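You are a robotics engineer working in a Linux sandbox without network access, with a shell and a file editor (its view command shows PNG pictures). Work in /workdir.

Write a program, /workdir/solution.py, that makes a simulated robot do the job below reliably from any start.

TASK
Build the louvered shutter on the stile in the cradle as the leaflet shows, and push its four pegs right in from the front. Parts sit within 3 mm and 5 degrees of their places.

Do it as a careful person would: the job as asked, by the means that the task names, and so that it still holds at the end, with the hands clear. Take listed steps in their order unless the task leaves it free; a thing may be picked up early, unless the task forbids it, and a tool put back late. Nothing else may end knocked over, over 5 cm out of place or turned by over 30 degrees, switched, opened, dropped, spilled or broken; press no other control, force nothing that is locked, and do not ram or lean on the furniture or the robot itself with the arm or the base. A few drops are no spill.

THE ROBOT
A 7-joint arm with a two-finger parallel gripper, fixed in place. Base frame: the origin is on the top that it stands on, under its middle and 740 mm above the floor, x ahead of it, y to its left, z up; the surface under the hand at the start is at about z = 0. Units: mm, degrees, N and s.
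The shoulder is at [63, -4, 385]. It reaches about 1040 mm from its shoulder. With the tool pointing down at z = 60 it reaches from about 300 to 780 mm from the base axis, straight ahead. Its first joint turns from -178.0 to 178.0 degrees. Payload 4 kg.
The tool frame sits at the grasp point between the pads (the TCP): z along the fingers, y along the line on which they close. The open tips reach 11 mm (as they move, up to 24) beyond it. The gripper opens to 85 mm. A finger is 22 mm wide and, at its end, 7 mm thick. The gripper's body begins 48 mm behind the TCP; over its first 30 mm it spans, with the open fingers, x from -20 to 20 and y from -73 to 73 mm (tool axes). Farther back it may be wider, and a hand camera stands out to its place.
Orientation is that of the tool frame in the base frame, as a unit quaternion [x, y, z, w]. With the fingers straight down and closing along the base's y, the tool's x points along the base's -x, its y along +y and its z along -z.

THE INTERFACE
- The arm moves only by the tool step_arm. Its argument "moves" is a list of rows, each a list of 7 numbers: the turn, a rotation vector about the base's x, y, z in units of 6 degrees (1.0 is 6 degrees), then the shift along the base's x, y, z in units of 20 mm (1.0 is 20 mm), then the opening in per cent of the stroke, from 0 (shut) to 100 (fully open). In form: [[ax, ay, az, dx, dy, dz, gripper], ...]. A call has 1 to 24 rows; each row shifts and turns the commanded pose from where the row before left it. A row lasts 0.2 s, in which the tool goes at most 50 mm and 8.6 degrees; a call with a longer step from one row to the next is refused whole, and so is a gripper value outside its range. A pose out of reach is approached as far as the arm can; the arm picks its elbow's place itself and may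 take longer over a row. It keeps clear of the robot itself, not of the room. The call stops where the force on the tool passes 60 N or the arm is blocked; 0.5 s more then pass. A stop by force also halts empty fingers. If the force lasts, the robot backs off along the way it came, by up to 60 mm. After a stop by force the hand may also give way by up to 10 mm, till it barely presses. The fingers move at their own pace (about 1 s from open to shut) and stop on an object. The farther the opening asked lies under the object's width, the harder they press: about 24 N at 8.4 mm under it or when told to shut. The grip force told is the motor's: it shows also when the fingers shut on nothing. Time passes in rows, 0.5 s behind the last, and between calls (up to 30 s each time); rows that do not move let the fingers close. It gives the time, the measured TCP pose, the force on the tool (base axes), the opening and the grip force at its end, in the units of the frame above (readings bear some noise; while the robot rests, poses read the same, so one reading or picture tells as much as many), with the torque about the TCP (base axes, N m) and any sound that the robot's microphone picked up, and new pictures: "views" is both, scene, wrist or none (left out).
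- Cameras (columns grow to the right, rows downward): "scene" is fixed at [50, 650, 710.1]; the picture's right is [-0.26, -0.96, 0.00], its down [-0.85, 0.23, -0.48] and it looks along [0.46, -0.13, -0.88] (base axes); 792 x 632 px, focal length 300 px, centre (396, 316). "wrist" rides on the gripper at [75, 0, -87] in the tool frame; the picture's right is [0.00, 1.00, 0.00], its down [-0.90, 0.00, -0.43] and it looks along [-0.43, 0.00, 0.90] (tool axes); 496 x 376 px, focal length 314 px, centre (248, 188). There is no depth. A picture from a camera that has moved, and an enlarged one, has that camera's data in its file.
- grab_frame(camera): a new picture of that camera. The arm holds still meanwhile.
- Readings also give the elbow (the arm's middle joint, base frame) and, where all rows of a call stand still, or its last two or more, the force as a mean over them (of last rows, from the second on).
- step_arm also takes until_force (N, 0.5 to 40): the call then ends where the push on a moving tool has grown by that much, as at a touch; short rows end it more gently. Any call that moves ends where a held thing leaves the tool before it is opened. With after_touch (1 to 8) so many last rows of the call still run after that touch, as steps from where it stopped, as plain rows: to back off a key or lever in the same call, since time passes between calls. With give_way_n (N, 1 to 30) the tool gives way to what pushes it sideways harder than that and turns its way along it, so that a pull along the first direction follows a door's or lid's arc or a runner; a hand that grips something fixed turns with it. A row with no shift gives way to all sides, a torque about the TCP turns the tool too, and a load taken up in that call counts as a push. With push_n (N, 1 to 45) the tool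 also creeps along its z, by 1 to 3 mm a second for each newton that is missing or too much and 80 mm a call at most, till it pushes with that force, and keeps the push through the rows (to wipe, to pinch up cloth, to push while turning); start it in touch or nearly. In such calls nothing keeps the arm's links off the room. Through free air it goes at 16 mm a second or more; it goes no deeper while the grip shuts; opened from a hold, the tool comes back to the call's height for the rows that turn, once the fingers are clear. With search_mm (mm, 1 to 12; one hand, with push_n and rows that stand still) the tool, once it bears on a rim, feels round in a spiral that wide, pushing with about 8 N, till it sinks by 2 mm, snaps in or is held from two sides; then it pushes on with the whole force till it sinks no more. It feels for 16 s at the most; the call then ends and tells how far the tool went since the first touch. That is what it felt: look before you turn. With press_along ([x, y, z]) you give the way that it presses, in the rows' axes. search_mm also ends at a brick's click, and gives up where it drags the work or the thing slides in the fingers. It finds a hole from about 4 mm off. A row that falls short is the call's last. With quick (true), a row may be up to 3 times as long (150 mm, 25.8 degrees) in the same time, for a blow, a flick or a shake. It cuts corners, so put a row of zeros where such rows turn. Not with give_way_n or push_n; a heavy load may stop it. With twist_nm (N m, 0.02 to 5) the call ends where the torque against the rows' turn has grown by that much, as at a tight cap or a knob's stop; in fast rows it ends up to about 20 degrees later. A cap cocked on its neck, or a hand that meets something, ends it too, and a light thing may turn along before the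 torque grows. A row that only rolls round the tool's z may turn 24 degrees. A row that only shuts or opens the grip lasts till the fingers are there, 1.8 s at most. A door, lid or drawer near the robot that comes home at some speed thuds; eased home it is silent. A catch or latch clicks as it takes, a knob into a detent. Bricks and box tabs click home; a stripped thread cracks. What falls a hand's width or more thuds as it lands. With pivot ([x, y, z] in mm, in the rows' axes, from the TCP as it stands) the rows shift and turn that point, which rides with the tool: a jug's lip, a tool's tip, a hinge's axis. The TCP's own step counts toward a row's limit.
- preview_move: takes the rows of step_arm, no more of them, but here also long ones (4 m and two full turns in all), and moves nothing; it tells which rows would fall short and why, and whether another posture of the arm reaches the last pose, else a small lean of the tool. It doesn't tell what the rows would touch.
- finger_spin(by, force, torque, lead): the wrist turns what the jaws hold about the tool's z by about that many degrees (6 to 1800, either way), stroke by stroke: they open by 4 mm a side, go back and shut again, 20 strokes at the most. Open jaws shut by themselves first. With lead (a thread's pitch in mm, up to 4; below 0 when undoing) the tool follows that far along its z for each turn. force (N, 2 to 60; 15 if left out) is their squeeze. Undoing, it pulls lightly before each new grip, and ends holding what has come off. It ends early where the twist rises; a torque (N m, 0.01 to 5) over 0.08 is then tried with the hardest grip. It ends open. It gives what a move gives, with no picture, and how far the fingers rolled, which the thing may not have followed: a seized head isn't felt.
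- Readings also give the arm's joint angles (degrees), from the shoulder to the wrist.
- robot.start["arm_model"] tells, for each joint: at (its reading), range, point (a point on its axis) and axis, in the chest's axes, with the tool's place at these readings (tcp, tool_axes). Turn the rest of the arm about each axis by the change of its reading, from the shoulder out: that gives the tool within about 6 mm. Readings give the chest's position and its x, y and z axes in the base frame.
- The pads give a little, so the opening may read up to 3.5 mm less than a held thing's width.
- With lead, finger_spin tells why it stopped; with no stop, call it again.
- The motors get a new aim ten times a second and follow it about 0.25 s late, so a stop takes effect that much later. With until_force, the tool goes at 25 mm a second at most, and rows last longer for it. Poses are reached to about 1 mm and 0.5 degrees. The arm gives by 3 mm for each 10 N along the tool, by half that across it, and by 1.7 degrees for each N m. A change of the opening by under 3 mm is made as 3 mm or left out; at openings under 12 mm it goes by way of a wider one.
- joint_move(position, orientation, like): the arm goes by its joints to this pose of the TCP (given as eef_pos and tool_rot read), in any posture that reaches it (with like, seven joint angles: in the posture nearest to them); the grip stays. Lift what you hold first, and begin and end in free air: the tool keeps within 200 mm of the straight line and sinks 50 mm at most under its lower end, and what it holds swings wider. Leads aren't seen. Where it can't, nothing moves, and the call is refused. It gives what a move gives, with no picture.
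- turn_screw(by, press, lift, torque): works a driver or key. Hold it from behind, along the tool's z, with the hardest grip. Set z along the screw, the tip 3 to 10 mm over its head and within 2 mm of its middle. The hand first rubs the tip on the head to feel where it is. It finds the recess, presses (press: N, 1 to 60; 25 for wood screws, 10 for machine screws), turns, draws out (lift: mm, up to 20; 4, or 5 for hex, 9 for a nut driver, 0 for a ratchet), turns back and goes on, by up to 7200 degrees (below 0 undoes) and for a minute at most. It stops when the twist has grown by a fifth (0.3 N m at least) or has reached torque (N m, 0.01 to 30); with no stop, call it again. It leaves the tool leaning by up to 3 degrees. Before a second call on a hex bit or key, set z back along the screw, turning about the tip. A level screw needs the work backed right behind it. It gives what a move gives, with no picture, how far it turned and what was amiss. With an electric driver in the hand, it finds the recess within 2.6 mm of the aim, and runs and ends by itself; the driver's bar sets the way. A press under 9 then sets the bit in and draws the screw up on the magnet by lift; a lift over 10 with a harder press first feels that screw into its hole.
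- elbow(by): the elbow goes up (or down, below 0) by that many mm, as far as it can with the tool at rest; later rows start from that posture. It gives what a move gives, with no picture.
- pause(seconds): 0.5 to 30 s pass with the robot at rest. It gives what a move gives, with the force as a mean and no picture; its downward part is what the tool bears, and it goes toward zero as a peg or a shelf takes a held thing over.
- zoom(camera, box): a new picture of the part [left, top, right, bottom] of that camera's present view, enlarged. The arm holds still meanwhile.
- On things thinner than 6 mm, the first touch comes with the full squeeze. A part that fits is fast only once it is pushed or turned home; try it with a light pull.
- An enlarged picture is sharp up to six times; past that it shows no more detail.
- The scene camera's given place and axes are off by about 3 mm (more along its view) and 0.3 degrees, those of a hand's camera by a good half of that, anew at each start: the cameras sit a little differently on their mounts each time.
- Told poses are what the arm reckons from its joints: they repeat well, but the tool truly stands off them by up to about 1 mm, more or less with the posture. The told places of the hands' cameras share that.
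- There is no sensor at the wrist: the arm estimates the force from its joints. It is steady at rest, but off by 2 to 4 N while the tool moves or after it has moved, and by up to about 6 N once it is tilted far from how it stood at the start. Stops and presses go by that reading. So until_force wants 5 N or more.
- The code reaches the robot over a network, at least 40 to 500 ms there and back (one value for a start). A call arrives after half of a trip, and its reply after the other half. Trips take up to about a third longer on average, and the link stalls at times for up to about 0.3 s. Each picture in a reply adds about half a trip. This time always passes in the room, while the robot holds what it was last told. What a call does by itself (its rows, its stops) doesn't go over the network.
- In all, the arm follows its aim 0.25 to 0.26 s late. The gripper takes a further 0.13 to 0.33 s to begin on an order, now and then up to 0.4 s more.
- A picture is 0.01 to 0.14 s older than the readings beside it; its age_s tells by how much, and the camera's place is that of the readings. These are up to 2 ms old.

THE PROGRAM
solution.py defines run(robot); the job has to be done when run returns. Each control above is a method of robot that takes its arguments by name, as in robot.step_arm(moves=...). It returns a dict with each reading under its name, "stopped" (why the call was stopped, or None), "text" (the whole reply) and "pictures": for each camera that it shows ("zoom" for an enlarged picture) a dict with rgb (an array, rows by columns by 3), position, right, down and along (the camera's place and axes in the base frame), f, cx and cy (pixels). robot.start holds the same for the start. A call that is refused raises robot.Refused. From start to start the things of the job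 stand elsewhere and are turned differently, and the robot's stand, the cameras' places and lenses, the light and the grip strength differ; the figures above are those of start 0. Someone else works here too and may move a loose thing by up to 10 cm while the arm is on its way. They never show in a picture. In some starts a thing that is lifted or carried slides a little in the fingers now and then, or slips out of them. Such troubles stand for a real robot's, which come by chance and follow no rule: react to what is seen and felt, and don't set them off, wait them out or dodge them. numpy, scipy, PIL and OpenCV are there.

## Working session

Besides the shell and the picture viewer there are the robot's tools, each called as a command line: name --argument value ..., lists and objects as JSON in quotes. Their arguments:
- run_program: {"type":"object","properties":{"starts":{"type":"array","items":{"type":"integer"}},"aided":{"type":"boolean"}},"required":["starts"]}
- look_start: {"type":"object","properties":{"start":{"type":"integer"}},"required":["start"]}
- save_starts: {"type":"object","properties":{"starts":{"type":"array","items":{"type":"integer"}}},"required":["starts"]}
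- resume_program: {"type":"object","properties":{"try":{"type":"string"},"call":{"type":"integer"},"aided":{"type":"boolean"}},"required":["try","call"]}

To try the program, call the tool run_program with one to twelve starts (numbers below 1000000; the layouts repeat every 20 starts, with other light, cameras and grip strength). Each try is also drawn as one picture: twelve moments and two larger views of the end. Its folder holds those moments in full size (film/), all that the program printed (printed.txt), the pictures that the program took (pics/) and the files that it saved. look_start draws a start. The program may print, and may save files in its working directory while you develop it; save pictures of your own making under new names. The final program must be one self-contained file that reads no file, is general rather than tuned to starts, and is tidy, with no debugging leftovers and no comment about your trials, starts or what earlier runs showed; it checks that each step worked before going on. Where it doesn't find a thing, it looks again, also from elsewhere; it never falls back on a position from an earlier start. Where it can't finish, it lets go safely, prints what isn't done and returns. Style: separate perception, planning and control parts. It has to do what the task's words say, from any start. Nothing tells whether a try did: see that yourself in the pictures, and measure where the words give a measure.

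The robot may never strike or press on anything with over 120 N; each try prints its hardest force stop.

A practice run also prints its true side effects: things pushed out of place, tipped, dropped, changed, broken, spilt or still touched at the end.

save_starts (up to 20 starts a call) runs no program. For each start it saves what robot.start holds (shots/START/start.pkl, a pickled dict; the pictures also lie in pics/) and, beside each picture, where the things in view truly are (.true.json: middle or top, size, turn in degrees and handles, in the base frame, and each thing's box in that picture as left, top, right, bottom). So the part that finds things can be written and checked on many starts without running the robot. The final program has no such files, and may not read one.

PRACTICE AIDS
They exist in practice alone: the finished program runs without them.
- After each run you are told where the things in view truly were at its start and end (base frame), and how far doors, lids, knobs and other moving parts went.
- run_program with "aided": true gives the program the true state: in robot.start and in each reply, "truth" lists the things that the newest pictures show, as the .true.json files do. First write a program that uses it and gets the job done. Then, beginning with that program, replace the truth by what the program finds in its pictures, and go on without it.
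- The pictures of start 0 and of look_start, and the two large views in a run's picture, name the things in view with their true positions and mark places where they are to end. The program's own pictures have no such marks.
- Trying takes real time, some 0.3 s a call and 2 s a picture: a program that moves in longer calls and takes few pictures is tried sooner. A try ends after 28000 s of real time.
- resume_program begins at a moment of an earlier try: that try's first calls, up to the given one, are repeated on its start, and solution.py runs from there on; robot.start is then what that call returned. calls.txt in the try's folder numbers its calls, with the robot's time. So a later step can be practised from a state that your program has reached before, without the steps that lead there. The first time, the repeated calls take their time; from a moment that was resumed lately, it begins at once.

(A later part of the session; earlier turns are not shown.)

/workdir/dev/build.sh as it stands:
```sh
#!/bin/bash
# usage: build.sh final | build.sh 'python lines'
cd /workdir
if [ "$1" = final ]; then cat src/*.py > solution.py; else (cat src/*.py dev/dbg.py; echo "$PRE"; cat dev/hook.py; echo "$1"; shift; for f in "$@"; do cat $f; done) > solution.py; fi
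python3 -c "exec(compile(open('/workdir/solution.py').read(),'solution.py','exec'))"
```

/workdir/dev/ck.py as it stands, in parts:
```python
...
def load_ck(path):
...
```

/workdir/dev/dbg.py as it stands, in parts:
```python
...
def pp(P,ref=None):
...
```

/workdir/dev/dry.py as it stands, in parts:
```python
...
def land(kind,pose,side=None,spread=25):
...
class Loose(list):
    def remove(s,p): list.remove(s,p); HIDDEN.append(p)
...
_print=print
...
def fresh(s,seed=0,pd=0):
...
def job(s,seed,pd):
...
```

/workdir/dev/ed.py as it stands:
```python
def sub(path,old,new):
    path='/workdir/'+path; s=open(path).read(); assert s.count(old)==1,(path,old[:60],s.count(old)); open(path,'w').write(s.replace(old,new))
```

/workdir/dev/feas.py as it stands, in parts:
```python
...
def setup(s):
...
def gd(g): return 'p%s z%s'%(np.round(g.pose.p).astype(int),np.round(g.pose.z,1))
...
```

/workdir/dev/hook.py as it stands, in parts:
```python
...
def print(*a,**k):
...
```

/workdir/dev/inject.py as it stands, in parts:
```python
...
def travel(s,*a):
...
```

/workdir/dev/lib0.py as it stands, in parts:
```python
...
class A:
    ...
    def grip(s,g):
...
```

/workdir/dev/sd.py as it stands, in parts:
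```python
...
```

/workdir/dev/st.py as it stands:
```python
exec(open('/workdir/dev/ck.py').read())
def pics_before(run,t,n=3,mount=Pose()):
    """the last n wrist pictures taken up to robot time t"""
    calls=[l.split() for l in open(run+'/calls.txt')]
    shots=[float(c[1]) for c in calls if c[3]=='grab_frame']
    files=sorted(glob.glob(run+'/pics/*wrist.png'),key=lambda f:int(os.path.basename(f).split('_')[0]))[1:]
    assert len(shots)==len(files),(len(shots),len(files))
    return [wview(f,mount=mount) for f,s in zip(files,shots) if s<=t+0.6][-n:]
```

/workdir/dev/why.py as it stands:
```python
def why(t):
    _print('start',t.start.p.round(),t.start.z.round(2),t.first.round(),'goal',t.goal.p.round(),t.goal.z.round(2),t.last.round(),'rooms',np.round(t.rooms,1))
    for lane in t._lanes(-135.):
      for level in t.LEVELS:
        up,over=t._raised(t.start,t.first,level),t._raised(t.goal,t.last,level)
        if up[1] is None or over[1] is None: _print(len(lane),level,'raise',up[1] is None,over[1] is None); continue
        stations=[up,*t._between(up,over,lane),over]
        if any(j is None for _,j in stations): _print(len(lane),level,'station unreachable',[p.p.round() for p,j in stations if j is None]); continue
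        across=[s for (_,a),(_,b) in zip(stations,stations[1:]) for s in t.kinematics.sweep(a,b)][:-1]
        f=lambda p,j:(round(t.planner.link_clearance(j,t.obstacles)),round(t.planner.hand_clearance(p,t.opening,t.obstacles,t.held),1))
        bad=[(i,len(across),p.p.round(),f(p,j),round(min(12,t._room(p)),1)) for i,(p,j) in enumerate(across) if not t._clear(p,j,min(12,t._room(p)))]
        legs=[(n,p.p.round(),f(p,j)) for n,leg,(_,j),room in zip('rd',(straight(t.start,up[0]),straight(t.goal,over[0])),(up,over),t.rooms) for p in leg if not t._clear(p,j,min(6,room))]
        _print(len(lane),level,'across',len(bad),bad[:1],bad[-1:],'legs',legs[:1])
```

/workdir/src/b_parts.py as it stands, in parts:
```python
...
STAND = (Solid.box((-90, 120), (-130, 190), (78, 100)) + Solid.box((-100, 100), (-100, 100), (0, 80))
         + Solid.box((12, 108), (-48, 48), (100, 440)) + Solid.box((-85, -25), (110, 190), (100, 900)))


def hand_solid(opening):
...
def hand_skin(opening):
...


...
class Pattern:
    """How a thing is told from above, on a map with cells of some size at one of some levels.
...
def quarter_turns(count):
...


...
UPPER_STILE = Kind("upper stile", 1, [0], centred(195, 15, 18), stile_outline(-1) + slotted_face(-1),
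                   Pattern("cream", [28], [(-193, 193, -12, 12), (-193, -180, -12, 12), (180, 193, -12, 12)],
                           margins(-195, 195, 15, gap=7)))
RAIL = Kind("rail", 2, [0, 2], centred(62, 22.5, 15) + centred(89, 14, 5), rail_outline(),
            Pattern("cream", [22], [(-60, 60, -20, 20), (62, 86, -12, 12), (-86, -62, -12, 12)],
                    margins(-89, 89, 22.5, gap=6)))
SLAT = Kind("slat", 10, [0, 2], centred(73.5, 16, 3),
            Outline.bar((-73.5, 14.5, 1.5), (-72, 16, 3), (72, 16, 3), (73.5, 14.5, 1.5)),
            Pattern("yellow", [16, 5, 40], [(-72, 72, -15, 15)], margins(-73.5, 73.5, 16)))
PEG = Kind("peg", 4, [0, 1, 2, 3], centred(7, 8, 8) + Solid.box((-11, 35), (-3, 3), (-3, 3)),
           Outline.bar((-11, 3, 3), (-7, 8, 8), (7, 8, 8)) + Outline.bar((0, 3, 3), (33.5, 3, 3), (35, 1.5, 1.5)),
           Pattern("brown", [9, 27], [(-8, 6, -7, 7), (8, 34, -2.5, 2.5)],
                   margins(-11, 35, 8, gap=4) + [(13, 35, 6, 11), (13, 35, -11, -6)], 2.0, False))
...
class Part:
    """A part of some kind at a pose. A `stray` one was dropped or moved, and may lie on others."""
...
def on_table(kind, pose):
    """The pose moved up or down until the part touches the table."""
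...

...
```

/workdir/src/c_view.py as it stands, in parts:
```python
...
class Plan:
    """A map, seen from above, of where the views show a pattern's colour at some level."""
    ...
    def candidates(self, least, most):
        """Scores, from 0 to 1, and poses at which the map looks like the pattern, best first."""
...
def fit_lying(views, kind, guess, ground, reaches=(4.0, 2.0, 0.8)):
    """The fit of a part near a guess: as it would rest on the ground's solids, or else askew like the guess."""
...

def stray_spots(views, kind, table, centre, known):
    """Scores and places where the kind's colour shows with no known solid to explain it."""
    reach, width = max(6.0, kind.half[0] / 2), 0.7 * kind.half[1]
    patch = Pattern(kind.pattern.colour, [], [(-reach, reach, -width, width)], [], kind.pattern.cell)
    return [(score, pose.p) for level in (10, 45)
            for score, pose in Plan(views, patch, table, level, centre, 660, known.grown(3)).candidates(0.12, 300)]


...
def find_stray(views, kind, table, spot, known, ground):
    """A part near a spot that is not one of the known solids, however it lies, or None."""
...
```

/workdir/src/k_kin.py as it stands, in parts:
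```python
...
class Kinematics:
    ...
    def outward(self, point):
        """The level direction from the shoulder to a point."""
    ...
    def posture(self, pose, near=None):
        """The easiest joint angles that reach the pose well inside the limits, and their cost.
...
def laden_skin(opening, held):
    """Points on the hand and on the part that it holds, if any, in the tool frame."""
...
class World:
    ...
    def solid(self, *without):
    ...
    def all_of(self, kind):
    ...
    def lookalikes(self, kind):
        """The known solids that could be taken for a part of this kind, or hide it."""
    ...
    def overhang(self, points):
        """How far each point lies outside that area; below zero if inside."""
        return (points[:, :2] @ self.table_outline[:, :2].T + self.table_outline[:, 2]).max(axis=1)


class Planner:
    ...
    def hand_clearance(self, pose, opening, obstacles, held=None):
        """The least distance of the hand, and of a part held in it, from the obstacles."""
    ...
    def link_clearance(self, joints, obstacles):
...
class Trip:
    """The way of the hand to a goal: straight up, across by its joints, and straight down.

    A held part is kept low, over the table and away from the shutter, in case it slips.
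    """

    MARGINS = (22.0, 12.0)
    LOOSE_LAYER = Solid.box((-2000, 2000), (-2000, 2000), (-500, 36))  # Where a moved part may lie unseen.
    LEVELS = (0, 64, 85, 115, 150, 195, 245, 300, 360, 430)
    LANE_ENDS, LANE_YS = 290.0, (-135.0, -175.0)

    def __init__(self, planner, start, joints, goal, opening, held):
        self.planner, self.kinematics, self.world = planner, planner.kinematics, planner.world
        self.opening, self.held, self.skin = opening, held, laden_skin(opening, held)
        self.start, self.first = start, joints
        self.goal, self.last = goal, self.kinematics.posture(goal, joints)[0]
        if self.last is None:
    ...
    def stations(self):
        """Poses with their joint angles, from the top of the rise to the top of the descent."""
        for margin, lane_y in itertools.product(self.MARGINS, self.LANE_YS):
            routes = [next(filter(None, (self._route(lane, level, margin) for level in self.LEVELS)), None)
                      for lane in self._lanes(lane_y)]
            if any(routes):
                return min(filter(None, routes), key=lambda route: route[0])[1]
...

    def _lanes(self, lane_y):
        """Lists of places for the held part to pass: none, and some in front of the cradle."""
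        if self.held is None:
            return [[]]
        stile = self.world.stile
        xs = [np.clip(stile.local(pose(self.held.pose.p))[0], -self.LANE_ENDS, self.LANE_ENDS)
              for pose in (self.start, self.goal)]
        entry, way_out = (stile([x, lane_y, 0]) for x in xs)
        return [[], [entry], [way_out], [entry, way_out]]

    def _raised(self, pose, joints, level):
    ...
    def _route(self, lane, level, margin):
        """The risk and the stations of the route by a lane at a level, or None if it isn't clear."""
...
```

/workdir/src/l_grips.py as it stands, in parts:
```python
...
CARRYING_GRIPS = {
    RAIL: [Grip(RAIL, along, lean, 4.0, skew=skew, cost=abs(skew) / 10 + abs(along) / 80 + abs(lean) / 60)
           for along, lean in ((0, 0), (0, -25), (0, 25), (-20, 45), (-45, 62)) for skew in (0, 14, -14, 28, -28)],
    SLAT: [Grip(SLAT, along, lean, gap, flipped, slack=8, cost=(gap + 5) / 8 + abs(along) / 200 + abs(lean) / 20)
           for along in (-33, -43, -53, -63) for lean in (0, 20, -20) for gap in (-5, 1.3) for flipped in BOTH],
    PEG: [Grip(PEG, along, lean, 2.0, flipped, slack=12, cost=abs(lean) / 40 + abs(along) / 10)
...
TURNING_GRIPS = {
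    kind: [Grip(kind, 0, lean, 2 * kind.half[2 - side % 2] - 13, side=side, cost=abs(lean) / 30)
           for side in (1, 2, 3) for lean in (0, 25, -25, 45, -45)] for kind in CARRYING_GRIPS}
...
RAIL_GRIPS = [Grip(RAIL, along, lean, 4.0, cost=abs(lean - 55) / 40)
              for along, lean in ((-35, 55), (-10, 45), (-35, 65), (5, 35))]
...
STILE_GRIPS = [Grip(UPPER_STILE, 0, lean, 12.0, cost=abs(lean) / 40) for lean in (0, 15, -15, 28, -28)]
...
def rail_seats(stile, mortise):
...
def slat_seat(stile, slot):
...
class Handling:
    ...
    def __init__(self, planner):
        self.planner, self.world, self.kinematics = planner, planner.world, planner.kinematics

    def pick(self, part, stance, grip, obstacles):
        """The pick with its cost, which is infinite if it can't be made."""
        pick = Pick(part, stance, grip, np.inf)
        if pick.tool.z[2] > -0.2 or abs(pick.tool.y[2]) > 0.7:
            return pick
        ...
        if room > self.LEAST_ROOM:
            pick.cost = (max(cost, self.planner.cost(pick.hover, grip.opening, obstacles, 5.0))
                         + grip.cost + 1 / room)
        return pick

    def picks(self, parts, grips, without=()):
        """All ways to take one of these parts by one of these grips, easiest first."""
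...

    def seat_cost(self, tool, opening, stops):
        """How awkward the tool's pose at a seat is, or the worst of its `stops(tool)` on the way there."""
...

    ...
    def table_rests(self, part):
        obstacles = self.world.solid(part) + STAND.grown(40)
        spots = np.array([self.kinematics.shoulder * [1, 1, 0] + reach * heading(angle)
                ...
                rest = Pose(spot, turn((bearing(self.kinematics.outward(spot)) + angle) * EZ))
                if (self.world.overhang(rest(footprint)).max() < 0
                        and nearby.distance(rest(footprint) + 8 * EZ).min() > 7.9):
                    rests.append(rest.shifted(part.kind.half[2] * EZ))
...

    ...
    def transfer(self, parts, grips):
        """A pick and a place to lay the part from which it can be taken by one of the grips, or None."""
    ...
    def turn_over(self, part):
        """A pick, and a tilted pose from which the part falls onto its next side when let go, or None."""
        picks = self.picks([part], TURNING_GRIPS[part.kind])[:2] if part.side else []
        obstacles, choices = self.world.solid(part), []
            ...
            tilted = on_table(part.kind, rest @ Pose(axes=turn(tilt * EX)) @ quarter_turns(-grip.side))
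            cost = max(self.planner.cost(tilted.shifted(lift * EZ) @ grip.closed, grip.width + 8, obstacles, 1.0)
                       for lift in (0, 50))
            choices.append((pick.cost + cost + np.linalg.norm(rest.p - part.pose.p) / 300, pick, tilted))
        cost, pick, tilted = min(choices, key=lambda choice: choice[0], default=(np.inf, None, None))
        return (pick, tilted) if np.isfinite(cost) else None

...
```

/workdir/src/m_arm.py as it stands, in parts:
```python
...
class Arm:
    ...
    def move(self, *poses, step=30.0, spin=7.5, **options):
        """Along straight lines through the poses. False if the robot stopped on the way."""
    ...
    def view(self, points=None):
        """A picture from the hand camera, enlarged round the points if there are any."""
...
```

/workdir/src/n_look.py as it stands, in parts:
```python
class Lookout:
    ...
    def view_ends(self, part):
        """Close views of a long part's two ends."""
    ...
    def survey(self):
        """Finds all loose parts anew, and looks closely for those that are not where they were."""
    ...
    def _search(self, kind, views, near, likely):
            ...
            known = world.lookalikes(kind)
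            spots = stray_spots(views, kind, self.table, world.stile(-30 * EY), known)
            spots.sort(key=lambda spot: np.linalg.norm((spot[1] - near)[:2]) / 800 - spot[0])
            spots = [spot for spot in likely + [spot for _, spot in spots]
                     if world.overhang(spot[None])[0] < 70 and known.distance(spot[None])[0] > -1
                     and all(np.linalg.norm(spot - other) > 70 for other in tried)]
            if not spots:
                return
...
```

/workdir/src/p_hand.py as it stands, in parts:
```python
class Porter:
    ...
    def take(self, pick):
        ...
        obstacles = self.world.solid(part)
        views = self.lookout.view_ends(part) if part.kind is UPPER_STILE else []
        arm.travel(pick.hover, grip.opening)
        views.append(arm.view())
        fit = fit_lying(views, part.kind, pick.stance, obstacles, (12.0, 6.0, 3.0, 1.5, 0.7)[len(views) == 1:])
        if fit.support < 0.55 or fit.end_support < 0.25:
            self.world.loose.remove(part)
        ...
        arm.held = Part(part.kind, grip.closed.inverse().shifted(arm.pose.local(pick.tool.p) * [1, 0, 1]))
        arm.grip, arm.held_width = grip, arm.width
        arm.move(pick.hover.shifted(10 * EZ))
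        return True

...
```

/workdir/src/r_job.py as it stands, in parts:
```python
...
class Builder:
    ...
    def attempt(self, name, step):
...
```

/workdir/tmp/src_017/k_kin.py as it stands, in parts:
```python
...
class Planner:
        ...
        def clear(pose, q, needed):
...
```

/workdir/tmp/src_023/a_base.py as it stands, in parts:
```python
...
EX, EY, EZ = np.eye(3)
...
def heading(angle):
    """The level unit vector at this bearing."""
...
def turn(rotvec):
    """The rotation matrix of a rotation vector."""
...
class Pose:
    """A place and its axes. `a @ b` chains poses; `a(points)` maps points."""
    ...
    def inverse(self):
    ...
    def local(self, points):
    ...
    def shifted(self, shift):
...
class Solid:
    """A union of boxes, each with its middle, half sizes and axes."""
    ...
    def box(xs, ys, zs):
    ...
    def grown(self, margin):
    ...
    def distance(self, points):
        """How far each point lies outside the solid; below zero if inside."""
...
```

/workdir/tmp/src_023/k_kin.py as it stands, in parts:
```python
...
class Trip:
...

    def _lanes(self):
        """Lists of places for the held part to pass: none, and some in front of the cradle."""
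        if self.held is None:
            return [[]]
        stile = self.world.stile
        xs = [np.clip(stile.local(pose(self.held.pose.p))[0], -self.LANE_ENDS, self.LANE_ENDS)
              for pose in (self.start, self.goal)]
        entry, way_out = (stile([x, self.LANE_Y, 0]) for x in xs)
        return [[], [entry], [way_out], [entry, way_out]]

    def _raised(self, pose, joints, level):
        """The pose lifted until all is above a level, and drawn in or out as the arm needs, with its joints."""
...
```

View /workdir/tmp/m.png

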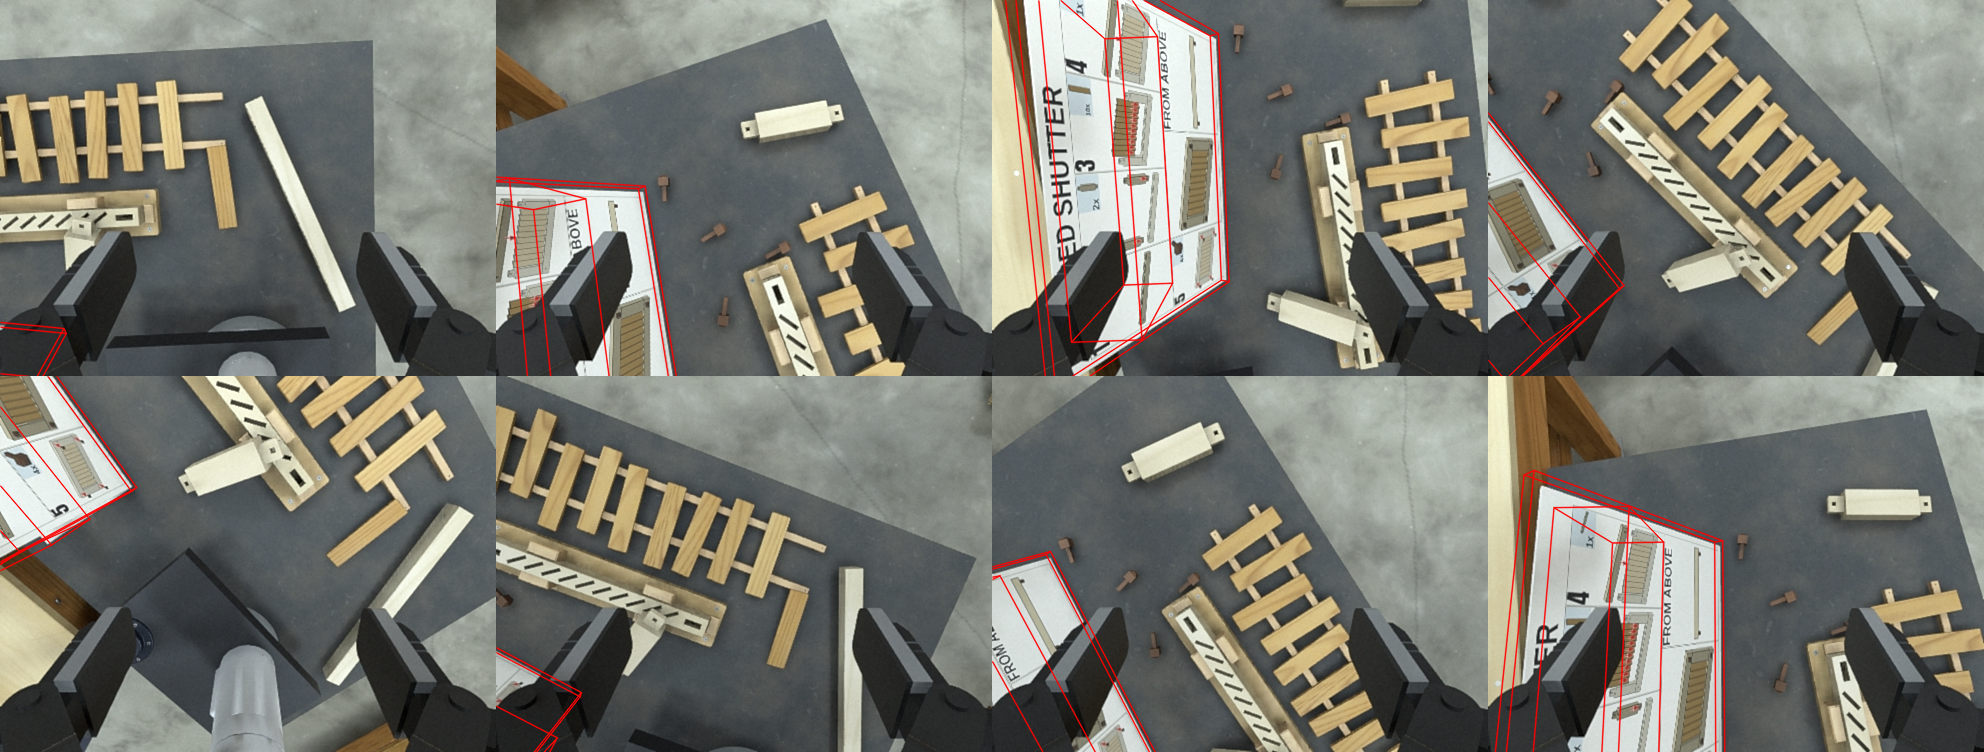

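```bash
cd /workdir; python3 - <<'E'
exec(open('dev/ed.py').read())
sub('src/c_view.py','''def stray_spots(views, kind, table, centre, known):
    """Scores and places where the kind's colour shows with no known solid to explain it."""
    reach, width = max(6.0, kind.half[0] / 2), 0.7 * kind.half[1]
    patch = Pattern(kind.pattern.colour, [], [(-reach, reach, -width, width)], [], kind.pattern.cell)
    return [(score, pose.p) for level in (10, 45)
            for score, pose in Plan(views, patch, table, level, centre, 660, known.grown(3)).candidates(0.12, 300)]
''','''def stray_spots(views, kind, table, centre, known, overhang):
    """Scores and places near the table where the kind's colour shows with no known solid to explain it."""
    reach, width = max(6.0, kind.half[0] / 2), 0.7 * kind.half[1]
    patch, spots = Pattern(kind.pattern.colour, [], [(-reach, reach, -width, width)], [], kind.pattern.cell), []
    for level in (10, 45):
        plan = Plan(views, patch, table, level, centre, 660, known.grown(3))
        plan.likeness[overhang(plan.points) > 70] = -0.5
        spots += [(score, pose.p) for score, pose in plan.candidates(0.12, 300)]
    return spots
''')
sub('src/k_kin.py','''        return (points[:, :2] @ self.table_outline[:, :2].T + self.table_outline[:, 2]).max(axis=1)''',
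'''        return (points[..., :2] @ self.table_outline[:, :2].T + self.table_outline[:, 2]).max(axis=-1)''')
sub('src/n_look.py','''            spots = stray_spots(views, kind, self.table, world.stile(-30 * EY), known)
            spots.sort(key=lambda spot: np.linalg.norm((spot[1] - near)[:2]) / 800 - spot[0])
            spots = [spot for spot in likely + [spot for _, spot in spots]
                     if world.overhang(spot[None])[0] < 70 and known.distance(spot[None])[0] > -1
                     and all(np.linalg.norm(spot - other) > 70 for other in tried)]
''','''            spots = stray_spots(views, kind, self.table, world.stile(-30 * EY), known, world.overhang)
            spots.sort(key=lambda spot: np.linalg.norm((spot[1] - near)[:2]) / 800 - spot[0]
                       + max(0, world.overhang(spot[1])) / 200)
            spots = [spot for spot in likely + [spot for _, spot in spots]
                     if known.distance(spot[None])[0] > -1 and all(np.linalg.norm(spot - other) > 70 for other in tried)]
''')
sub('src/a_base.py','''         + Solid.box((12, 108), (-48, 48), (100, 440)) + Solid.box((-85, -25), (110, 190), (100, 900)))
''','''         + Solid.box((12, 108), (-48, 48), (100, 440)) + Solid.box((-85, -25), (110, 190), (100, 900)))
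UNDER_STAND = Solid.box((-90, 120), (-130, 190), (0, 100))  # Its plate juts out over the table.
''')
sub('src/l_grips.py','obstacles = self.world.solid(part) + STAND.grown(40)','obstacles = self.world.solid(part) + UNDER_STAND.grown(25)')
sub('src/l_grips.py','''    def seat_cost(self, tool, opening, stops):''','''    def way_out(self, pick, held):
        """The tool's poses for lifting a gripped part, which is first drawn out from under the stand's plate."""
        obstacles, low = self.world.solid(pick.part), pick.tool.shifted(10 * EZ)
        points, width = pick.tool(laden_skin(pick.grip.width, held)), pick.grip.width
        for length, angle in itertools.product(range(0, 141, 10), range(0, 360, 15)):
            shift = length * heading(angle)
            if UNDER_STAND.distance(points * [1, 1, 0] + shift).min() > 12 and (not length or all(
                    np.isfinite(self.planner.cost(low.shifted(share * shift), width, obstacles, 1.0, held=held))
                    for share in (0.25, 0.5, 0.75, 1))):
                return [low, low.shifted(shift)][:length] + [pick.hover.shifted(10 * EZ + shift)]
        return [pick.hover.shifted(10 * EZ)]

    def seat_cost(self, tool, opening, stops):''')
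sub('src/l_grips.py','''            cost = max(self.planner.cost(tilted.shifted(lift * EZ) @ grip.closed, grip.width + 8, obstacles, 1.0)
                       for lift in (0, 50))
            choices.append((pick.cost + cost + np.linalg.norm(rest.p - part.pose.p) / 300, pick, tilted))
''','''            lowest = (tilted @ grip.closed)(hand_skin(round(grip.width + 8)))[:, 2].min()
            tilted = tilted.shifted(max(0, 2 - lowest) * EZ)
            cost = max(self.planner.cost(tilted.shifted(lift * EZ) @ grip.closed, grip.width + 8, obstacles, 1.0)
                       for lift in (0, 50))
            choices.append((pick.cost + cost + np.linalg.norm(rest.p - part.pose.p) / 300, pick, tilted))
''')
sub('src/p_hand.py','''        views = self.lookout.view_ends(part) if part.kind is UPPER_STILE else []
        arm.travel(pick.hover, grip.opening)
        views.append(arm.view())
        fit = fit_lying(views, part.kind, pick.stance, obstacles, (12.0, 6.0, 3.0, 1.5, 0.7)[len(views) == 1:])
''','''        views = self.lookout.view_ends(part) if part.kind is UPPER_STILE else []
        reaches = (20.0, 10.0, 5.0, 3.0) if views else (6.0, 3.0, 1.5, 0.7)
        arm.travel(pick.hover, grip.opening)
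        fit = fit_lying(views + [arm.view()], part.kind, pick.stance, obstacles, reaches)
''')
sub('src/p_hand.py','''        arm.move(pick.hover.shifted(10 * EZ))
        return True''','''        arm.move(*self.handling.way_out(pick, arm.held), step=15)
        return True''')
E
cat > tmp/t5.py <<'E'
exec(open('/workdir/dev/sd.py').read())
run='runs/026_start12'
d,w,pl,h=load_ck(run+'/ck_fail77.pkl')
V=pics_before(run,227,9,Pose(*d['mount']))
known=w.lookalikes(RAIL)
sp=stray_spots(V[:4],RAIL,d['table'],w.stile(-30*EY),known,w.overhang)
near=d['aim'][0]
sp.sort(key=lambda spot: np.linalg.norm((spot[1] - near)[:2]) / 800 - spot[0]+ max(0, w.overhang(spot[1])) / 200)
for s,p in sp[:4]: print(round(s,2),p.round(),w.stile.local(p).round(),round(w.overhang(p[None])[0]),round(known.distance(p[None])[0]))
p=find_stray([V[2],V[3],V[4]],RAIL,d['table'],sp[0][1],known,w.solid()); print(p and (pp(p.pose),p.pose.x,p.pose.z))
w.loose.append(p)
print([(gd.cost,gd.grip.pose.p) for gd in h.picks([p],RAIL_GRIPS)][:2]); t=h.transfer([p],RAIL_GRIPS); print(t and (t[0].cost,t[0].grip.pose.p,pp(t[1],w.stile)))
d,w,pl,h=load_ck('runs/026_start4/ck_fail1052.pkl'); p=w.all_of(UPPER_STILE)[0]
print(len(h.picks([p],TURNING_GRIPS[UPPER_STILE])),len(h.table_rests(p))); t=h.turn_over(p); print(t and (t[0].cost,pp(t[1]),t[1](p.kind.skin)[:,2].min()))
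__name__='x'; exec(open('/workdir/dev/feas.py').read())
for s in (0,1,4,7,11,16,17):
    w,pl,h=setup(s); w.loose=w.all_of(UPPER_STILE)+w.all_of(PEG); pk=h.picks(w.all_of(UPPER_STILE),STILE_GRIPS) or h.picks(w.all_of(UPPER_STILE),CARRYING_GRIPS[UPPER_STILE]); pk=pk[0]
    print(s,round(pk.cost,1),[(q.p-pk.tool.p).round() for q in h.way_out(pk,Part(UPPER_STILE,pk.grip.closed.inverse()))])
E
OMP_NUM_THREADS=1 python3 tmp/t5.py
```

```text
0.5 [234. 274.  45.] [-87.  81.   9.] -254 48
0.5 [243. 271.  45.] [-90.  72.   9.] -264 39
0.5 [240. 271.  45.] [-90.  75.   9.] -261 42
0.5 [228. 277.  45.] [-84.  87.   9.] -247 54
('[244.41 268.11  42.67] rv [-32.01   5.43 157.79]', array([-0.87,  0.3 , -0.39]), array([-0.37,  0.13,  0.92]))
[(np.float64(1.2149752878678417), array([-17.72,   0.  ,  12.27])), (np.float64(1.710788199429503), array([-43.94,   0.  ,  10.58]))]
(np.float64(0.7935909838633575), array([ 0.  ,  0.  , 10.91]), '[ 71.34 130.8  -20.91] rv [ 0.    0.   13.92]')
6 4
NoneTraceback (most recent call last):
  File "<stdin>", line 31, in <module>
  File "<string>", line 2, in sub
AssertionError: ('/workdir/src/a_base.py', '         + Solid.box((12, 108), (-48, 48), (100, 440)) + Sol', 0)
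Traceback (most recent call last):
  File "/workdir/tmp/t5.py", line 18, in <module>
    print(s,round(pk.cost,1),[(q.p-pk.tool.p).round() for q in h.way_out(pk,Part(UPPER_STILE,pk.grip.closed.inverse()))])
                                                               ^^^^^^^^^
AttributeError: 'Handling' object has no attribute 'way_out'
```

```bash
cd /workdir; python3 - <<'E'
exec(open('dev/ed.py').read())
sub('src/b_parts.py','''         + Solid.box((12, 108), (-48, 48), (100, 440)) + Solid.box((-85, -25), (110, 190), (100, 900)))
''','''         + Solid.box((12, 108), (-48, 48), (100, 440)) + Solid.box((-85, -25), (110, 190), (100, 900)))
UNDER_STAND = Solid.box((-90, 120), (-130, 190), (0, 100))  # Its plate juts out over the table.
''')
sub('src/l_grips.py','obstacles = self.world.solid(part) + STAND.grown(40)','obstacles = self.world.solid(part) + UNDER_STAND.grown(25)')
sub('src/l_grips.py','''    def seat_cost(self, tool, opening, stops):''','''    def way_out(self, pick, held):
        """The tool's poses for lifting a gripped part, which is first drawn out from under the stand's plate."""
        obstacles, low = self.world.solid(pick.part), pick.tool.shifted(10 * EZ)
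        points, width = pick.tool(laden_skin(pick.grip.width, held)), pick.grip.width
        for length, angle in itertools.product(range(0, 141, 10), range(0, 360, 15)):
            shift = length * heading(angle)
            if UNDER_STAND.distance(points * [1, 1, 0] + shift).min() > 12 and (not length or all(
                    np.isfinite(self.planner.cost(low.shifted(share * shift), width, obstacles, 1.0, held=held))
                    for share in (0.25, 0.5, 0.75, 1))):
                return [low, low.shifted(shift)][:length] + [pick.hover.shifted(10 * EZ + shift)]
        return [pick.hover.shifted(10 * EZ)]

    def seat_cost(self, tool, opening, stops):''')
sub('src/l_grips.py','''            cost = max(self.planner.cost(tilted.shifted(lift * EZ) @ grip.closed, grip.width + 8, obstacles, 1.0)
                       for lift in (0, 50))
            choices.append((pick.cost + cost + np.linalg.norm(rest.p - part.pose.p) / 300, pick, tilted))
''','''            lowest = (tilted @ grip.closed)(hand_skin(round(grip.width + 8)))[:, 2].min()
            tilted = tilted.shifted(max(0, 2 - lowest) * EZ)
            cost = max(self.planner.cost(tilted.shifted(lift * EZ) @ grip.closed, grip.width + 8, obstacles, 1.0)
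                       for lift in (0, 50))
            choices.append((pick.cost + cost + np.linalg.norm(rest.p - part.pose.p) / 300, pick, tilted))
''')
sub('src/p_hand.py','''        views = self.lookout.view_ends(part) if part.kind is UPPER_STILE else []
        arm.travel(pick.hover, grip.opening)
        views.append(arm.view())
        fit = fit_lying(views, part.kind, pick.stance, obstacles, (12.0, 6.0, 3.0, 1.5, 0.7)[len(views) == 1:])
''','''        views = self.lookout.view_ends(part) if part.kind is UPPER_STILE else []
        reaches = (20.0, 10.0, 5.0, 3.0) if views else (6.0, 3.0, 1.5, 0.7)
        arm.travel(pick.hover, grip.opening)
        fit = fit_lying(views + [arm.view()], part.kind, pick.stance, obstacles, reaches)
''')
sub('src/p_hand.py','''        arm.move(pick.hover.shifted(10 * EZ))
        return True''','''        arm.move(*self.handling.way_out(pick, arm.held), step=15)
        return True''')
E
OMP_NUM_THREADS=1 python3 tmp/t5.py | tail -9
```

```text
6 4
None
0 1.1 [array([ 0.,  0., 49.])]
1 1.0 [array([ 0.,  0., 10.]), array([-19.,  -5.,  10.]), array([-19.,  -5.,  49.])]
4 0.8 [array([ 0.,  0., 10.]), array([40.,  0., 10.]), array([40.,  0., 48.])]
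7 1.0 [array([ 0.,  0., 10.]), array([-10., -17.,  10.]), array([-10., -17.,  49.])]
11 0.8 [array([ 0.,  0., 48.])]
16 0.8 [array([ 0.,  0., 10.]), array([30.,  0., 10.]), array([30.,  0., 48.])]
17 1.0 [array([ 0.,  0., 10.]), array([-52., -30.,  10.]), array([-52., -30.,  49.])]
```

```bash
cd /workdir; python3 - <<'E'
exec(open('dev/ed.py').read())
sub('src/l_grips.py','''        points, width = pick.tool(laden_skin(pick.grip.width, held)), pick.grip.width
''','''        points, width = pick.tool(held.pose(held.kind.skin)), pick.grip.width
''')
sub('src/l_grips.py','+ shift).min() > 12 and','+ shift).min() > 18 and')
E
cat > tmp/t6.py <<'E'
exec(open('/workdir/dev/sd.py').read())
d,w,pl,h=load_ck('runs/026_start4/ck_fail1052.pkl'); p=w.all_of(UPPER_STILE)[0]
print(pp(w.stile),pp(p.pose,w.stile))
ob=w.solid(p)
for pick in h.picks([p],TURNING_GRIPS[UPPER_STILE])[:3]:
  grip=pick.grip
  for rest in h.table_rests(p):
    tilt = (np.degrees(np.arctan2(grip.width, grip.height)) + 11) * (1 if grip.side == 1 else -1)
    tilted = on_table(p.kind, rest @ Pose(axes=turn(tilt * EX)) @ quarter_turns(-grip.side))
    lowest = (tilted @ grip.closed)(hand_skin(round(grip.width + 8)))[:, 2].min()
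    T=tilted.shifted(max(0,2-lowest)*EZ)@grip.closed
    j,c=pl.kinematics.posture(T)
    print(round(tilt),round(lowest),T.p.round(),T.z.round(1),j is not None and (j.round(),round(pl.link_clearance(j,ob))),round(pl.hand_clearance(T,grip.width+8,ob),1))
E
OMP_NUM_THREADS=1 python3 tmp/t6.py
```

```text
[314.64 260.4   35.82] rv [ 0.01 -0.01 90.04] [337.68 -14.75 -21.3 ] rv [ -41.   -101.21  101.85]
-61 -4 [382. 564.  41.] [-0.5  0.7 -0.5] (array([  36.,   79.,    0.,   70.,  -77.,   64., -124.]), 56) -2.7
-61 -4 [358. 602.  41.] [ 0.5 -0.7 -0.5] False 2.0
-61 -4 [372. 535.  41.] [ 0.9 -0.  -0.5] (array([ 86.,  78.,   0.,  77.,  79.,  63., -61.]), -13) 2.0
-61 -4 [416. 534.  41.] [-0.9  0.  -0.5] False -5.0
61 -4 [358. 602.  41.] [ 0.5 -0.7 -0.5] False 2.0
61 -4 [382. 564.  41.] [-0.5  0.7 -0.5] (array([ 36.,  79.,   0.,  70., -77.,  64.,  56.]), 56) -2.7
61 -4 [416. 534.  41.] [-0.9  0.  -0.5] False -5.0
61 -4 [372. 535.  41.] [ 0.9 -0.  -0.5] (array([ 86.,  78.,   0.,  77.,  79.,  63., 119.]), -13) -3.8
-61 -5 [387. 565.  43.] [-0.8  0.4 -0.4] False -4.5
-61 -5 [353. 601.  43.] [ 0.8 -0.4 -0.4] False 2.0
-61 -5 [370. 530.  43.] [ 0.8  0.4 -0.4] (array([  82.,   75.,    0.,  104.,  124.,   64., -102.]), -10) -10.9
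-61 -5 [418. 539.  43.] [-0.8 -0.4 -0.4] False -4.7
```

```bash
cd /workdir; python3 - <<'E'
exec(open('dev/ed.py').read())
sub('src/l_grips.py','if (self.world.overhang(rest(footprint)).max() < 0\n','if (self.world.overhang(rest(footprint)).max() < max(0, part.kind.length / 2 - 110)\n')
sub('src/l_grips.py','TURNING_GRIPS[part.kind])[:2] if','TURNING_GRIPS[part.kind])[:4] if')
E
cat > tmp/t7.py <<'E'
import sys; sys.argv=['x']+sys.argv[1:]
exec(open('/workdir/dev/dry.py').read())
for s in map(int,sys.argv[1:]):
  for side in (1,2):
    B=fresh(s,side); w=B.world; st=w.stile
    w.loose=Loose(w.all_of(PEG)+w.all_of(UPPER_STILE)); w.built+=[Part(RAIL,rail_seats(st,m)[0]) for m in (0,1)]+[Part(SLAT,slat_seat(st,i)) for i in range(10)]
    p=w.all_of(UPPER_STILE)[0]; list.remove(w.loose,p)
    pose=p.pose if RNG.random()<0.6 else st.shifted(-130*st.y)
    land(UPPER_STILE,pose,side); t=time.time()
    B.lookout.survey(); ok=B.attempt('us',B.set_upper_stile)
    _print(s,side,ok,'%.0fs'%(time.time()-t),'|'.join(o.strip()[:70] for o in OUT if not o.startswith('  take'))[:330],flush=True)
E
(OMP_NUM_THREADS=1 timeout 550 python3 tmp/t7.py 0 2 4 6 8 10 > tmp/a.txt 2>&1 &  OMP_NUM_THREADS=1 timeout 550 python3 tmp/t7.py 1 3 5 7 9 11 > tmp/b.txt 2>&1; wait); cat tmp/a.txt tmp/b.txt
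```

```text
0 1 True 4s drop upper stile side 1 at [ -50. -142.  -21.] x [ 1.   -0.01 -0.  ] z|turned to 0
0 2 True 7s drop upper stile side 2 at [-42. -85. -18.] x [ 1.    0.01 -0.  ] z-1.|turned to 3|turned to 0
2 1 True 2s drop upper stile side 1 at [-456.   46.  -21.] x [ 0.75 -0.66  0.  ] z|turned to 0
2 2 True 4s drop upper stile side 2 at [-439.   97.  -18.] x [-0.16 -0.99 -0.  ] z|turned to 3|turned to 0
4 1 True 4s drop upper stile side 1 at [  42. -154.  -21.] x [ 1. -0. -0.] z0.00 r|turned to 0
4 2 True 4s drop upper stile side 2 at [-381.  -37.  -18.] x [ 0.12  0.99 -0.  ] z|turned to 3|turned to 0
6 1 True 3s drop upper stile side 1 at [  26. -141.  -21.] x [1.   0.02 0.  ] z0.0|turned to 0
6 2 True 5s drop upper stile side 2 at [  33. -145.  -18.] x [ 1.   -0.03  0.  ] z|turned to 3|turned to 0
8 1 True 3s drop upper stile side 1 at [   0. -166.  -21.] x [ 1.  0. -0.] z0.00 r|turned to 0
8 2 True 5s drop upper stile side 2 at [  14. -157.  -18.] x [ 1.   -0.08 -0.  ] z|turned to 3|turned to 0
10 1 True 5s drop upper stile side 1 at [  30. -143.  -21.] x [ 1. -0. -0.] z0.00 r|turned to 0
10 2 True 6s drop upper stile side 2 at [  33. -146.  -18.] x [ 1.   -0.04 -0.  ] z|turned to 3|turned to 0
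1 1 True 3s drop upper stile side 1 at [ -45. -145.  -21.] x [ 1.   -0.03  0.  ] z|turned to 0
1 2 True 6s drop upper stile side 2 at [  17. -162.  -18.] x [1.   0.02 0.  ] z-1.|turned to 3|turned to 0
3 1 True 3s drop upper stile side 1 at [-425.  -75.  -21.] x [0.58 0.82 0.  ] z0.0|turned to 0
3 2 True 5s drop upper stile side 2 at [ -37. -147.  -18.] x [ 1.   -0.03  0.  ] z|turned to 3|turned to 0
5 1 True 3s drop upper stile side 1 at [ -41. -151.  -21.] x [ 1.   -0.01 -0.  ] z|turned to 0
5 2 True 6s drop upper stile side 2 at [ -35. -141.  -18.] x [ 1.   -0.01 -0.  ] z|turned to 3|turned to 0
7 1 True 10s drop upper stile side 1 at [ -31. -158.  -21.] x [ 1.   -0.01  0.  ] z|turned to 0|* us: no clear route
7 2 False 13s drop upper stile side 2 at [-403.   44.  -18.] x [0.11 0.99 0.  ] z-1.|* us: no clear route|* us: no place to lay the upper stile down|* us: no place to lay the upper stile down|* us: no place to lay the upper stile down|* us: no place to lay the upper stile down|* us: no place to lay the upper stile down|* us: no place to lay t
9 1 True 2s drop upper stile side 1 at [-470.   26.  -21.] x [ 0.42 -0.91 -0.  ] z|turned to 0
9 2 True 4s drop upper stile side 2 at [-442.   64.  -18.] x [-0.08 -1.    0.  ] z|turned to 3|turned to 0
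11 1 True 3s drop upper stile side 1 at [-470.   35.  -21.] x [0.45 0.89 0.  ] z0.0|turned to 0
11 2 True 5s drop upper stile side 2 at [-445.   65.  -18.] x [0.18 0.98 0.  ] z-1.|turned to 3|turned to 0
```

```bash
cd /workdir; cat > tmp/t8.py <<'E'
import sys; sys.argv=['x']
exec(open('/workdir/dev/dry.py').read()); exec(open('/workdir/dev/why.py').read())
_st=Trip.stations; FAILS=[]
def stations(s):
    try: return _st(s)
    except Setback:
        if s.held is not None: FAILS.append(s)
        raise
Trip.stations=stations
def stile_case(s,side):
    B=fresh(s,side); w=B.world; st=w.stile
    w.loose=Loose(w.all_of(PEG)+w.all_of(UPPER_STILE)); w.built+=[Part(RAIL,rail_seats(st,m)[0]) for m in (0,1)]+[Part(SLAT,slat_seat(st,i)) for i in range(10)]
    p=w.all_of(UPPER_STILE)[0]; list.remove(w.loose,p)
    pose=p.pose if RNG.random()<0.6 else st.shifted(-130*st.y)
    land(UPPER_STILE,pose,side); B.lookout.survey(); return B.attempt('us',B.set_upper_stile)
for side in (1,2):
    FAILS.clear(); stile_case(7,side); why(FAILS[0]) if FAILS else 0
FAILS.clear(); job(9,3,0.2); why(FAILS[0]) if FAILS else 0
E
OMP_NUM_THREADS=1 python3 tmp/t8.py | cut -c1-230 | awk '/^start/{n=0} {n++; if (n<=11) print}'
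```

```text
start [419.  32.  87.] [-0.05  0.47 -0.88] [-17.  48.   0. 118. -48.  36. -23.] goal [214.  71. 258.] [ 0.   -0.47 -0.88] [ 54.  13.   0. 134.  19.  58.  22.] rooms [10.6 31.5]
0 0 across 13 [(6, 25, array([350.,  69., 152.]), (157, np.float64(-2.4)), 12)] [(18, 25, array([247.,  76., 228.]), (157, np.float64(7.4)), 12)] legs []
0 64 across 13 [(6, 25, array([349.,  68., 162.]), (157, np.float64(-2.8)), 12)] [(18, 25, array([247.,  76., 231.]), (157, np.float64(10.5)), 12)] legs []
0 85 across 12 [(6, 24, array([348.,  66., 177.]), (157, np.float64(-2.8)), 12)] [(17, 24, array([251.,  75., 234.]), (157, np.float64(7.0)), 12)] legs []
0 115 across 12 [(6, 24, array([347.,  64., 197.]), (157, np.float64(-3.0)), 12)] [(17, 24, array([252.,  74., 242.]), (157, np.float64(7.5)), 12)] legs []
0 150 across 12 [(5, 23, array([349.,  62., 219.]), (157, np.float64(-0.3)), 12)] [(16, 23, array([253.,  74., 250.]), (157, np.float64(7.8)), 12)] legs []
0 195 across 12 [(5, 23, array([349.,  60., 251.]), (157, np.float64(3.7)), 12)] [(16, 23, array([254.,  73., 261.]), (157, np.float64(7.6)), 12)] legs []
0 245 across 7 [(10, 23, array([309.,  57., 307.]), (157, np.float64(2.4)), 12)] [(16, 23, array([255.,  74., 293.]), (157, np.float64(6.4)), 12)] legs []
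0 300 across 7 [(10, 23, array([309.,  57., 364.]), (157, np.float64(2.7)), 12)] [(16, 23, array([254.,  75., 350.]), (157, np.float64(6.1)), 12)] legs []
0 360 across 7 [(11, 24, array([309.,  57., 427.]), (157, np.float64(3.0)), 12)] [(17, 24, array([254.,  76., 412.]), (157, np.float64(6.3)), 12)] legs []
0 430 across 7 [(11, 25, array([309.,  57., 500.]), (157, np.float64(8.1)), 12)] [(17, 25, array([258.,  76., 485.]), (157, np.float64(1.3)), 12)] legs []
start [ 130. -194.   93.] [-0.7   0.08 -0.71] [-37.  55.   0. 122.  29.  47.   2.] goal [ 387. -199.   97.] [-0.12  0.89 -0.45] [-52.  76.   0.  67. -27.  96. -78.] rooms [ 7. 17.]
0 0 across 21 [(0, 21, array([ 135., -194.,   90.]), (112, np.float64(3.8)), np.float64(7.9))] [(20, 21, array([ 373., -194.,   91.]), (78, np.float64(11.6)), 12)] legs []
0 64 across 19 [(0, 21, array([ 136., -194.,  109.]), (131, np.float64(5.9)), np.float64(9.7))] [(18, 21, array([ 346., -186.,   94.]), (87, np.float64(11.5)), 12)] legs []
0 85 across 13 [(0, 21, array([ 136., -193.,  130.]), (152, np.float64(6.3)), 12)] [(12, 21, array([ 262., -176.,  109.]), (116, np.float64(9.5)), 12)] legs []
0 115 across 11 [(1, 21, array([ 144., -191.,  158.]), (157, np.float64(11.9)), 12)] [(11, 21, array([ 253., -175.,  141.]), (150, np.float64(-1.4)), 12)] legs []
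0 150 across 8 [(4, 21, array([ 174., -183.,  188.]), (157, np.float64(3.8)), 12)] [(11, 21, array([ 257., -173.,  178.]), (157, np.float64(-1.9)), 12)] legs []
0 195 across 8 [(4, 22, array([ 175., -180.,  234.]), (157, np.float64(4.5)), 12)] [(11, 22, array([ 255., -171.,  226.]), (157, np.float64(3.4)), 12)] legs []
0 245 across 6 [(4, 22, array([ 178., -178.,  284.]), (157, np.float64(1.8)), 12)] [(9, 22, array([ 236., -169.,  279.]), (157, np.float64(6.1)), 12)] legs []
0 300 across 5 [(5, 23, array([ 192., -186.,  348.]), (157, np.float64(-0.4)), 12)] [(9, 23, array([ 237., -188.,  351.]), (157, np.float64(1.0)), 12)] legs []
0 360 across 6 [(6, 28, array([ 196., -187.,  412.]), (157, np.float64(6.8)), 12)] [(11, 28, array([ 242., -187.,  419.]), (157, np.float64(2.5)), 12)] legs []
0 430 station unreachable [array([ 243., -176.,  499.])]
```

```bash
cd /workdir; python3 - <<'E'
exec(open('dev/ed.py').read())
sub('src/k_kin.py','''        for margin, lane_y in itertools.product(self.MARGINS, self.LANE_YS):
            routes = [next(filter(None, (self._route(lane, level, margin) for level in self.LEVELS)), None)
                      for lane in self._lanes(lane_y)]
''','''        for margin, lanes in itertools.product(self.MARGINS, self._lanes()):
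            routes = [next(filter(None, (self._route(lane, level, margin) for level in self.LEVELS)), None)
                      for lane in lanes]
''')
sub('src/k_kin.py','''    def _lanes(self, lane_y):
        """Lists of places for the held part to pass: none, and some in front of the cradle."""
        if self.held is None:
            return [[]]
        stile = self.world.stile
        xs = [np.clip(stile.local(pose(self.held.pose.p))[0], -self.LANE_ENDS, self.LANE_ENDS)
              for pose in (self.start, self.goal)]
        entry, way_out = (stile([x, lane_y, 0]) for x in xs)
        return [[], [entry], [way_out], [entry, way_out]]
''','''    def _lanes(self):
        """Groups of lists of places for a held part to pass: none, in front of the cradle, or wide of the robot."""
        if self.held is None:
            return [[[]]]
        stile, ends = self.world.stile, [pose(self.held.pose.p) for pose in (self.start, self.goal)]
        xs = [np.clip(stile.local(end)[0], -self.LANE_ENDS, self.LANE_ENDS) for end in ends]
        pairs = [[stile([x, y, 0]) for x in xs] for y in self.LANE_YS]
        pairs += [[self.kinematics.shoulder + self.WIDE * self.kinematics.outward(end) for end in ends]]
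        groups = [[pair[:1], pair[1:], pair] for pair in pairs]
        return [[[], *groups[0]], *groups[1:]]
''')
sub('src/k_kin.py','LANE_ENDS, LANE_YS = 290.0, (-135.0, -175.0)','LANE_ENDS, LANE_YS, WIDE = 290.0, (-135.0, -175.0), 460.0')
sub('src/l_grips.py','''        self.planner, self.world, self.kinematics = planner, planner.world, planner.kinematics

    def pick(self, part, stance, grip, obstacles):
        """The pick with its cost, which is infinite if it can't be made."""
''','''        self.planner, self.world, self.kinematics = planner, planner.world, planner.kinematics
        self.failures = []

    def pick(self, part, stance, grip, obstacles):
        """The pick with its cost, which is infinite if it can't be made and high if the like has failed."""
''')
sub('src/l_grips.py','''            pick.cost = (max(cost, self.planner.cost(pick.hover, grip.opening, obstacles, 5.0))
                         + grip.cost + 1 / room)
''','''            failures = sum(np.abs(tool(25 * np.eye(3)) - pick.tool(25 * np.eye(3))).max() < 8 for tool in self.failures)
            pick.cost = (max(cost, self.planner.cost(pick.hover, grip.opening, obstacles, 5.0))
                         + grip.cost + 1 / room + failures ** 2)
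''')
sub('src/p_hand.py','''        obstacles = self.world.solid(part)
        views = self.lookout.view_ends''','''        obstacles = self.world.solid(part)
        self.handling.failures.append(pick.tool)
        views = self.lookout.view_ends''')
sub('src/p_hand.py','''        arm.grip, arm.held_width = grip, arm.width
''','''        arm.grip, arm.held_width = grip, arm.width
        self.handling.failures.pop()
''')
sub('dev/why.py','for lane in t._lanes(-135.):','for lane in sum(t._lanes(),[]):')
E
OMP_NUM_THREADS=1 python3 tmp/t7.py 7 | cut -c1-300; PRE="CHECK=1" dev/build.sh 'pass'
```

```text
7 1 True 5s drop upper stile side 1 at [ -31. -158.  -21.] x [ 1.   -0.01  0.  ] z|turned to 0
7 2 True 5s drop upper stile side 2 at [-403.   44.  -18.] x [0.11 0.99 0.  ] z-1.|turned to 3|turned to 0
```

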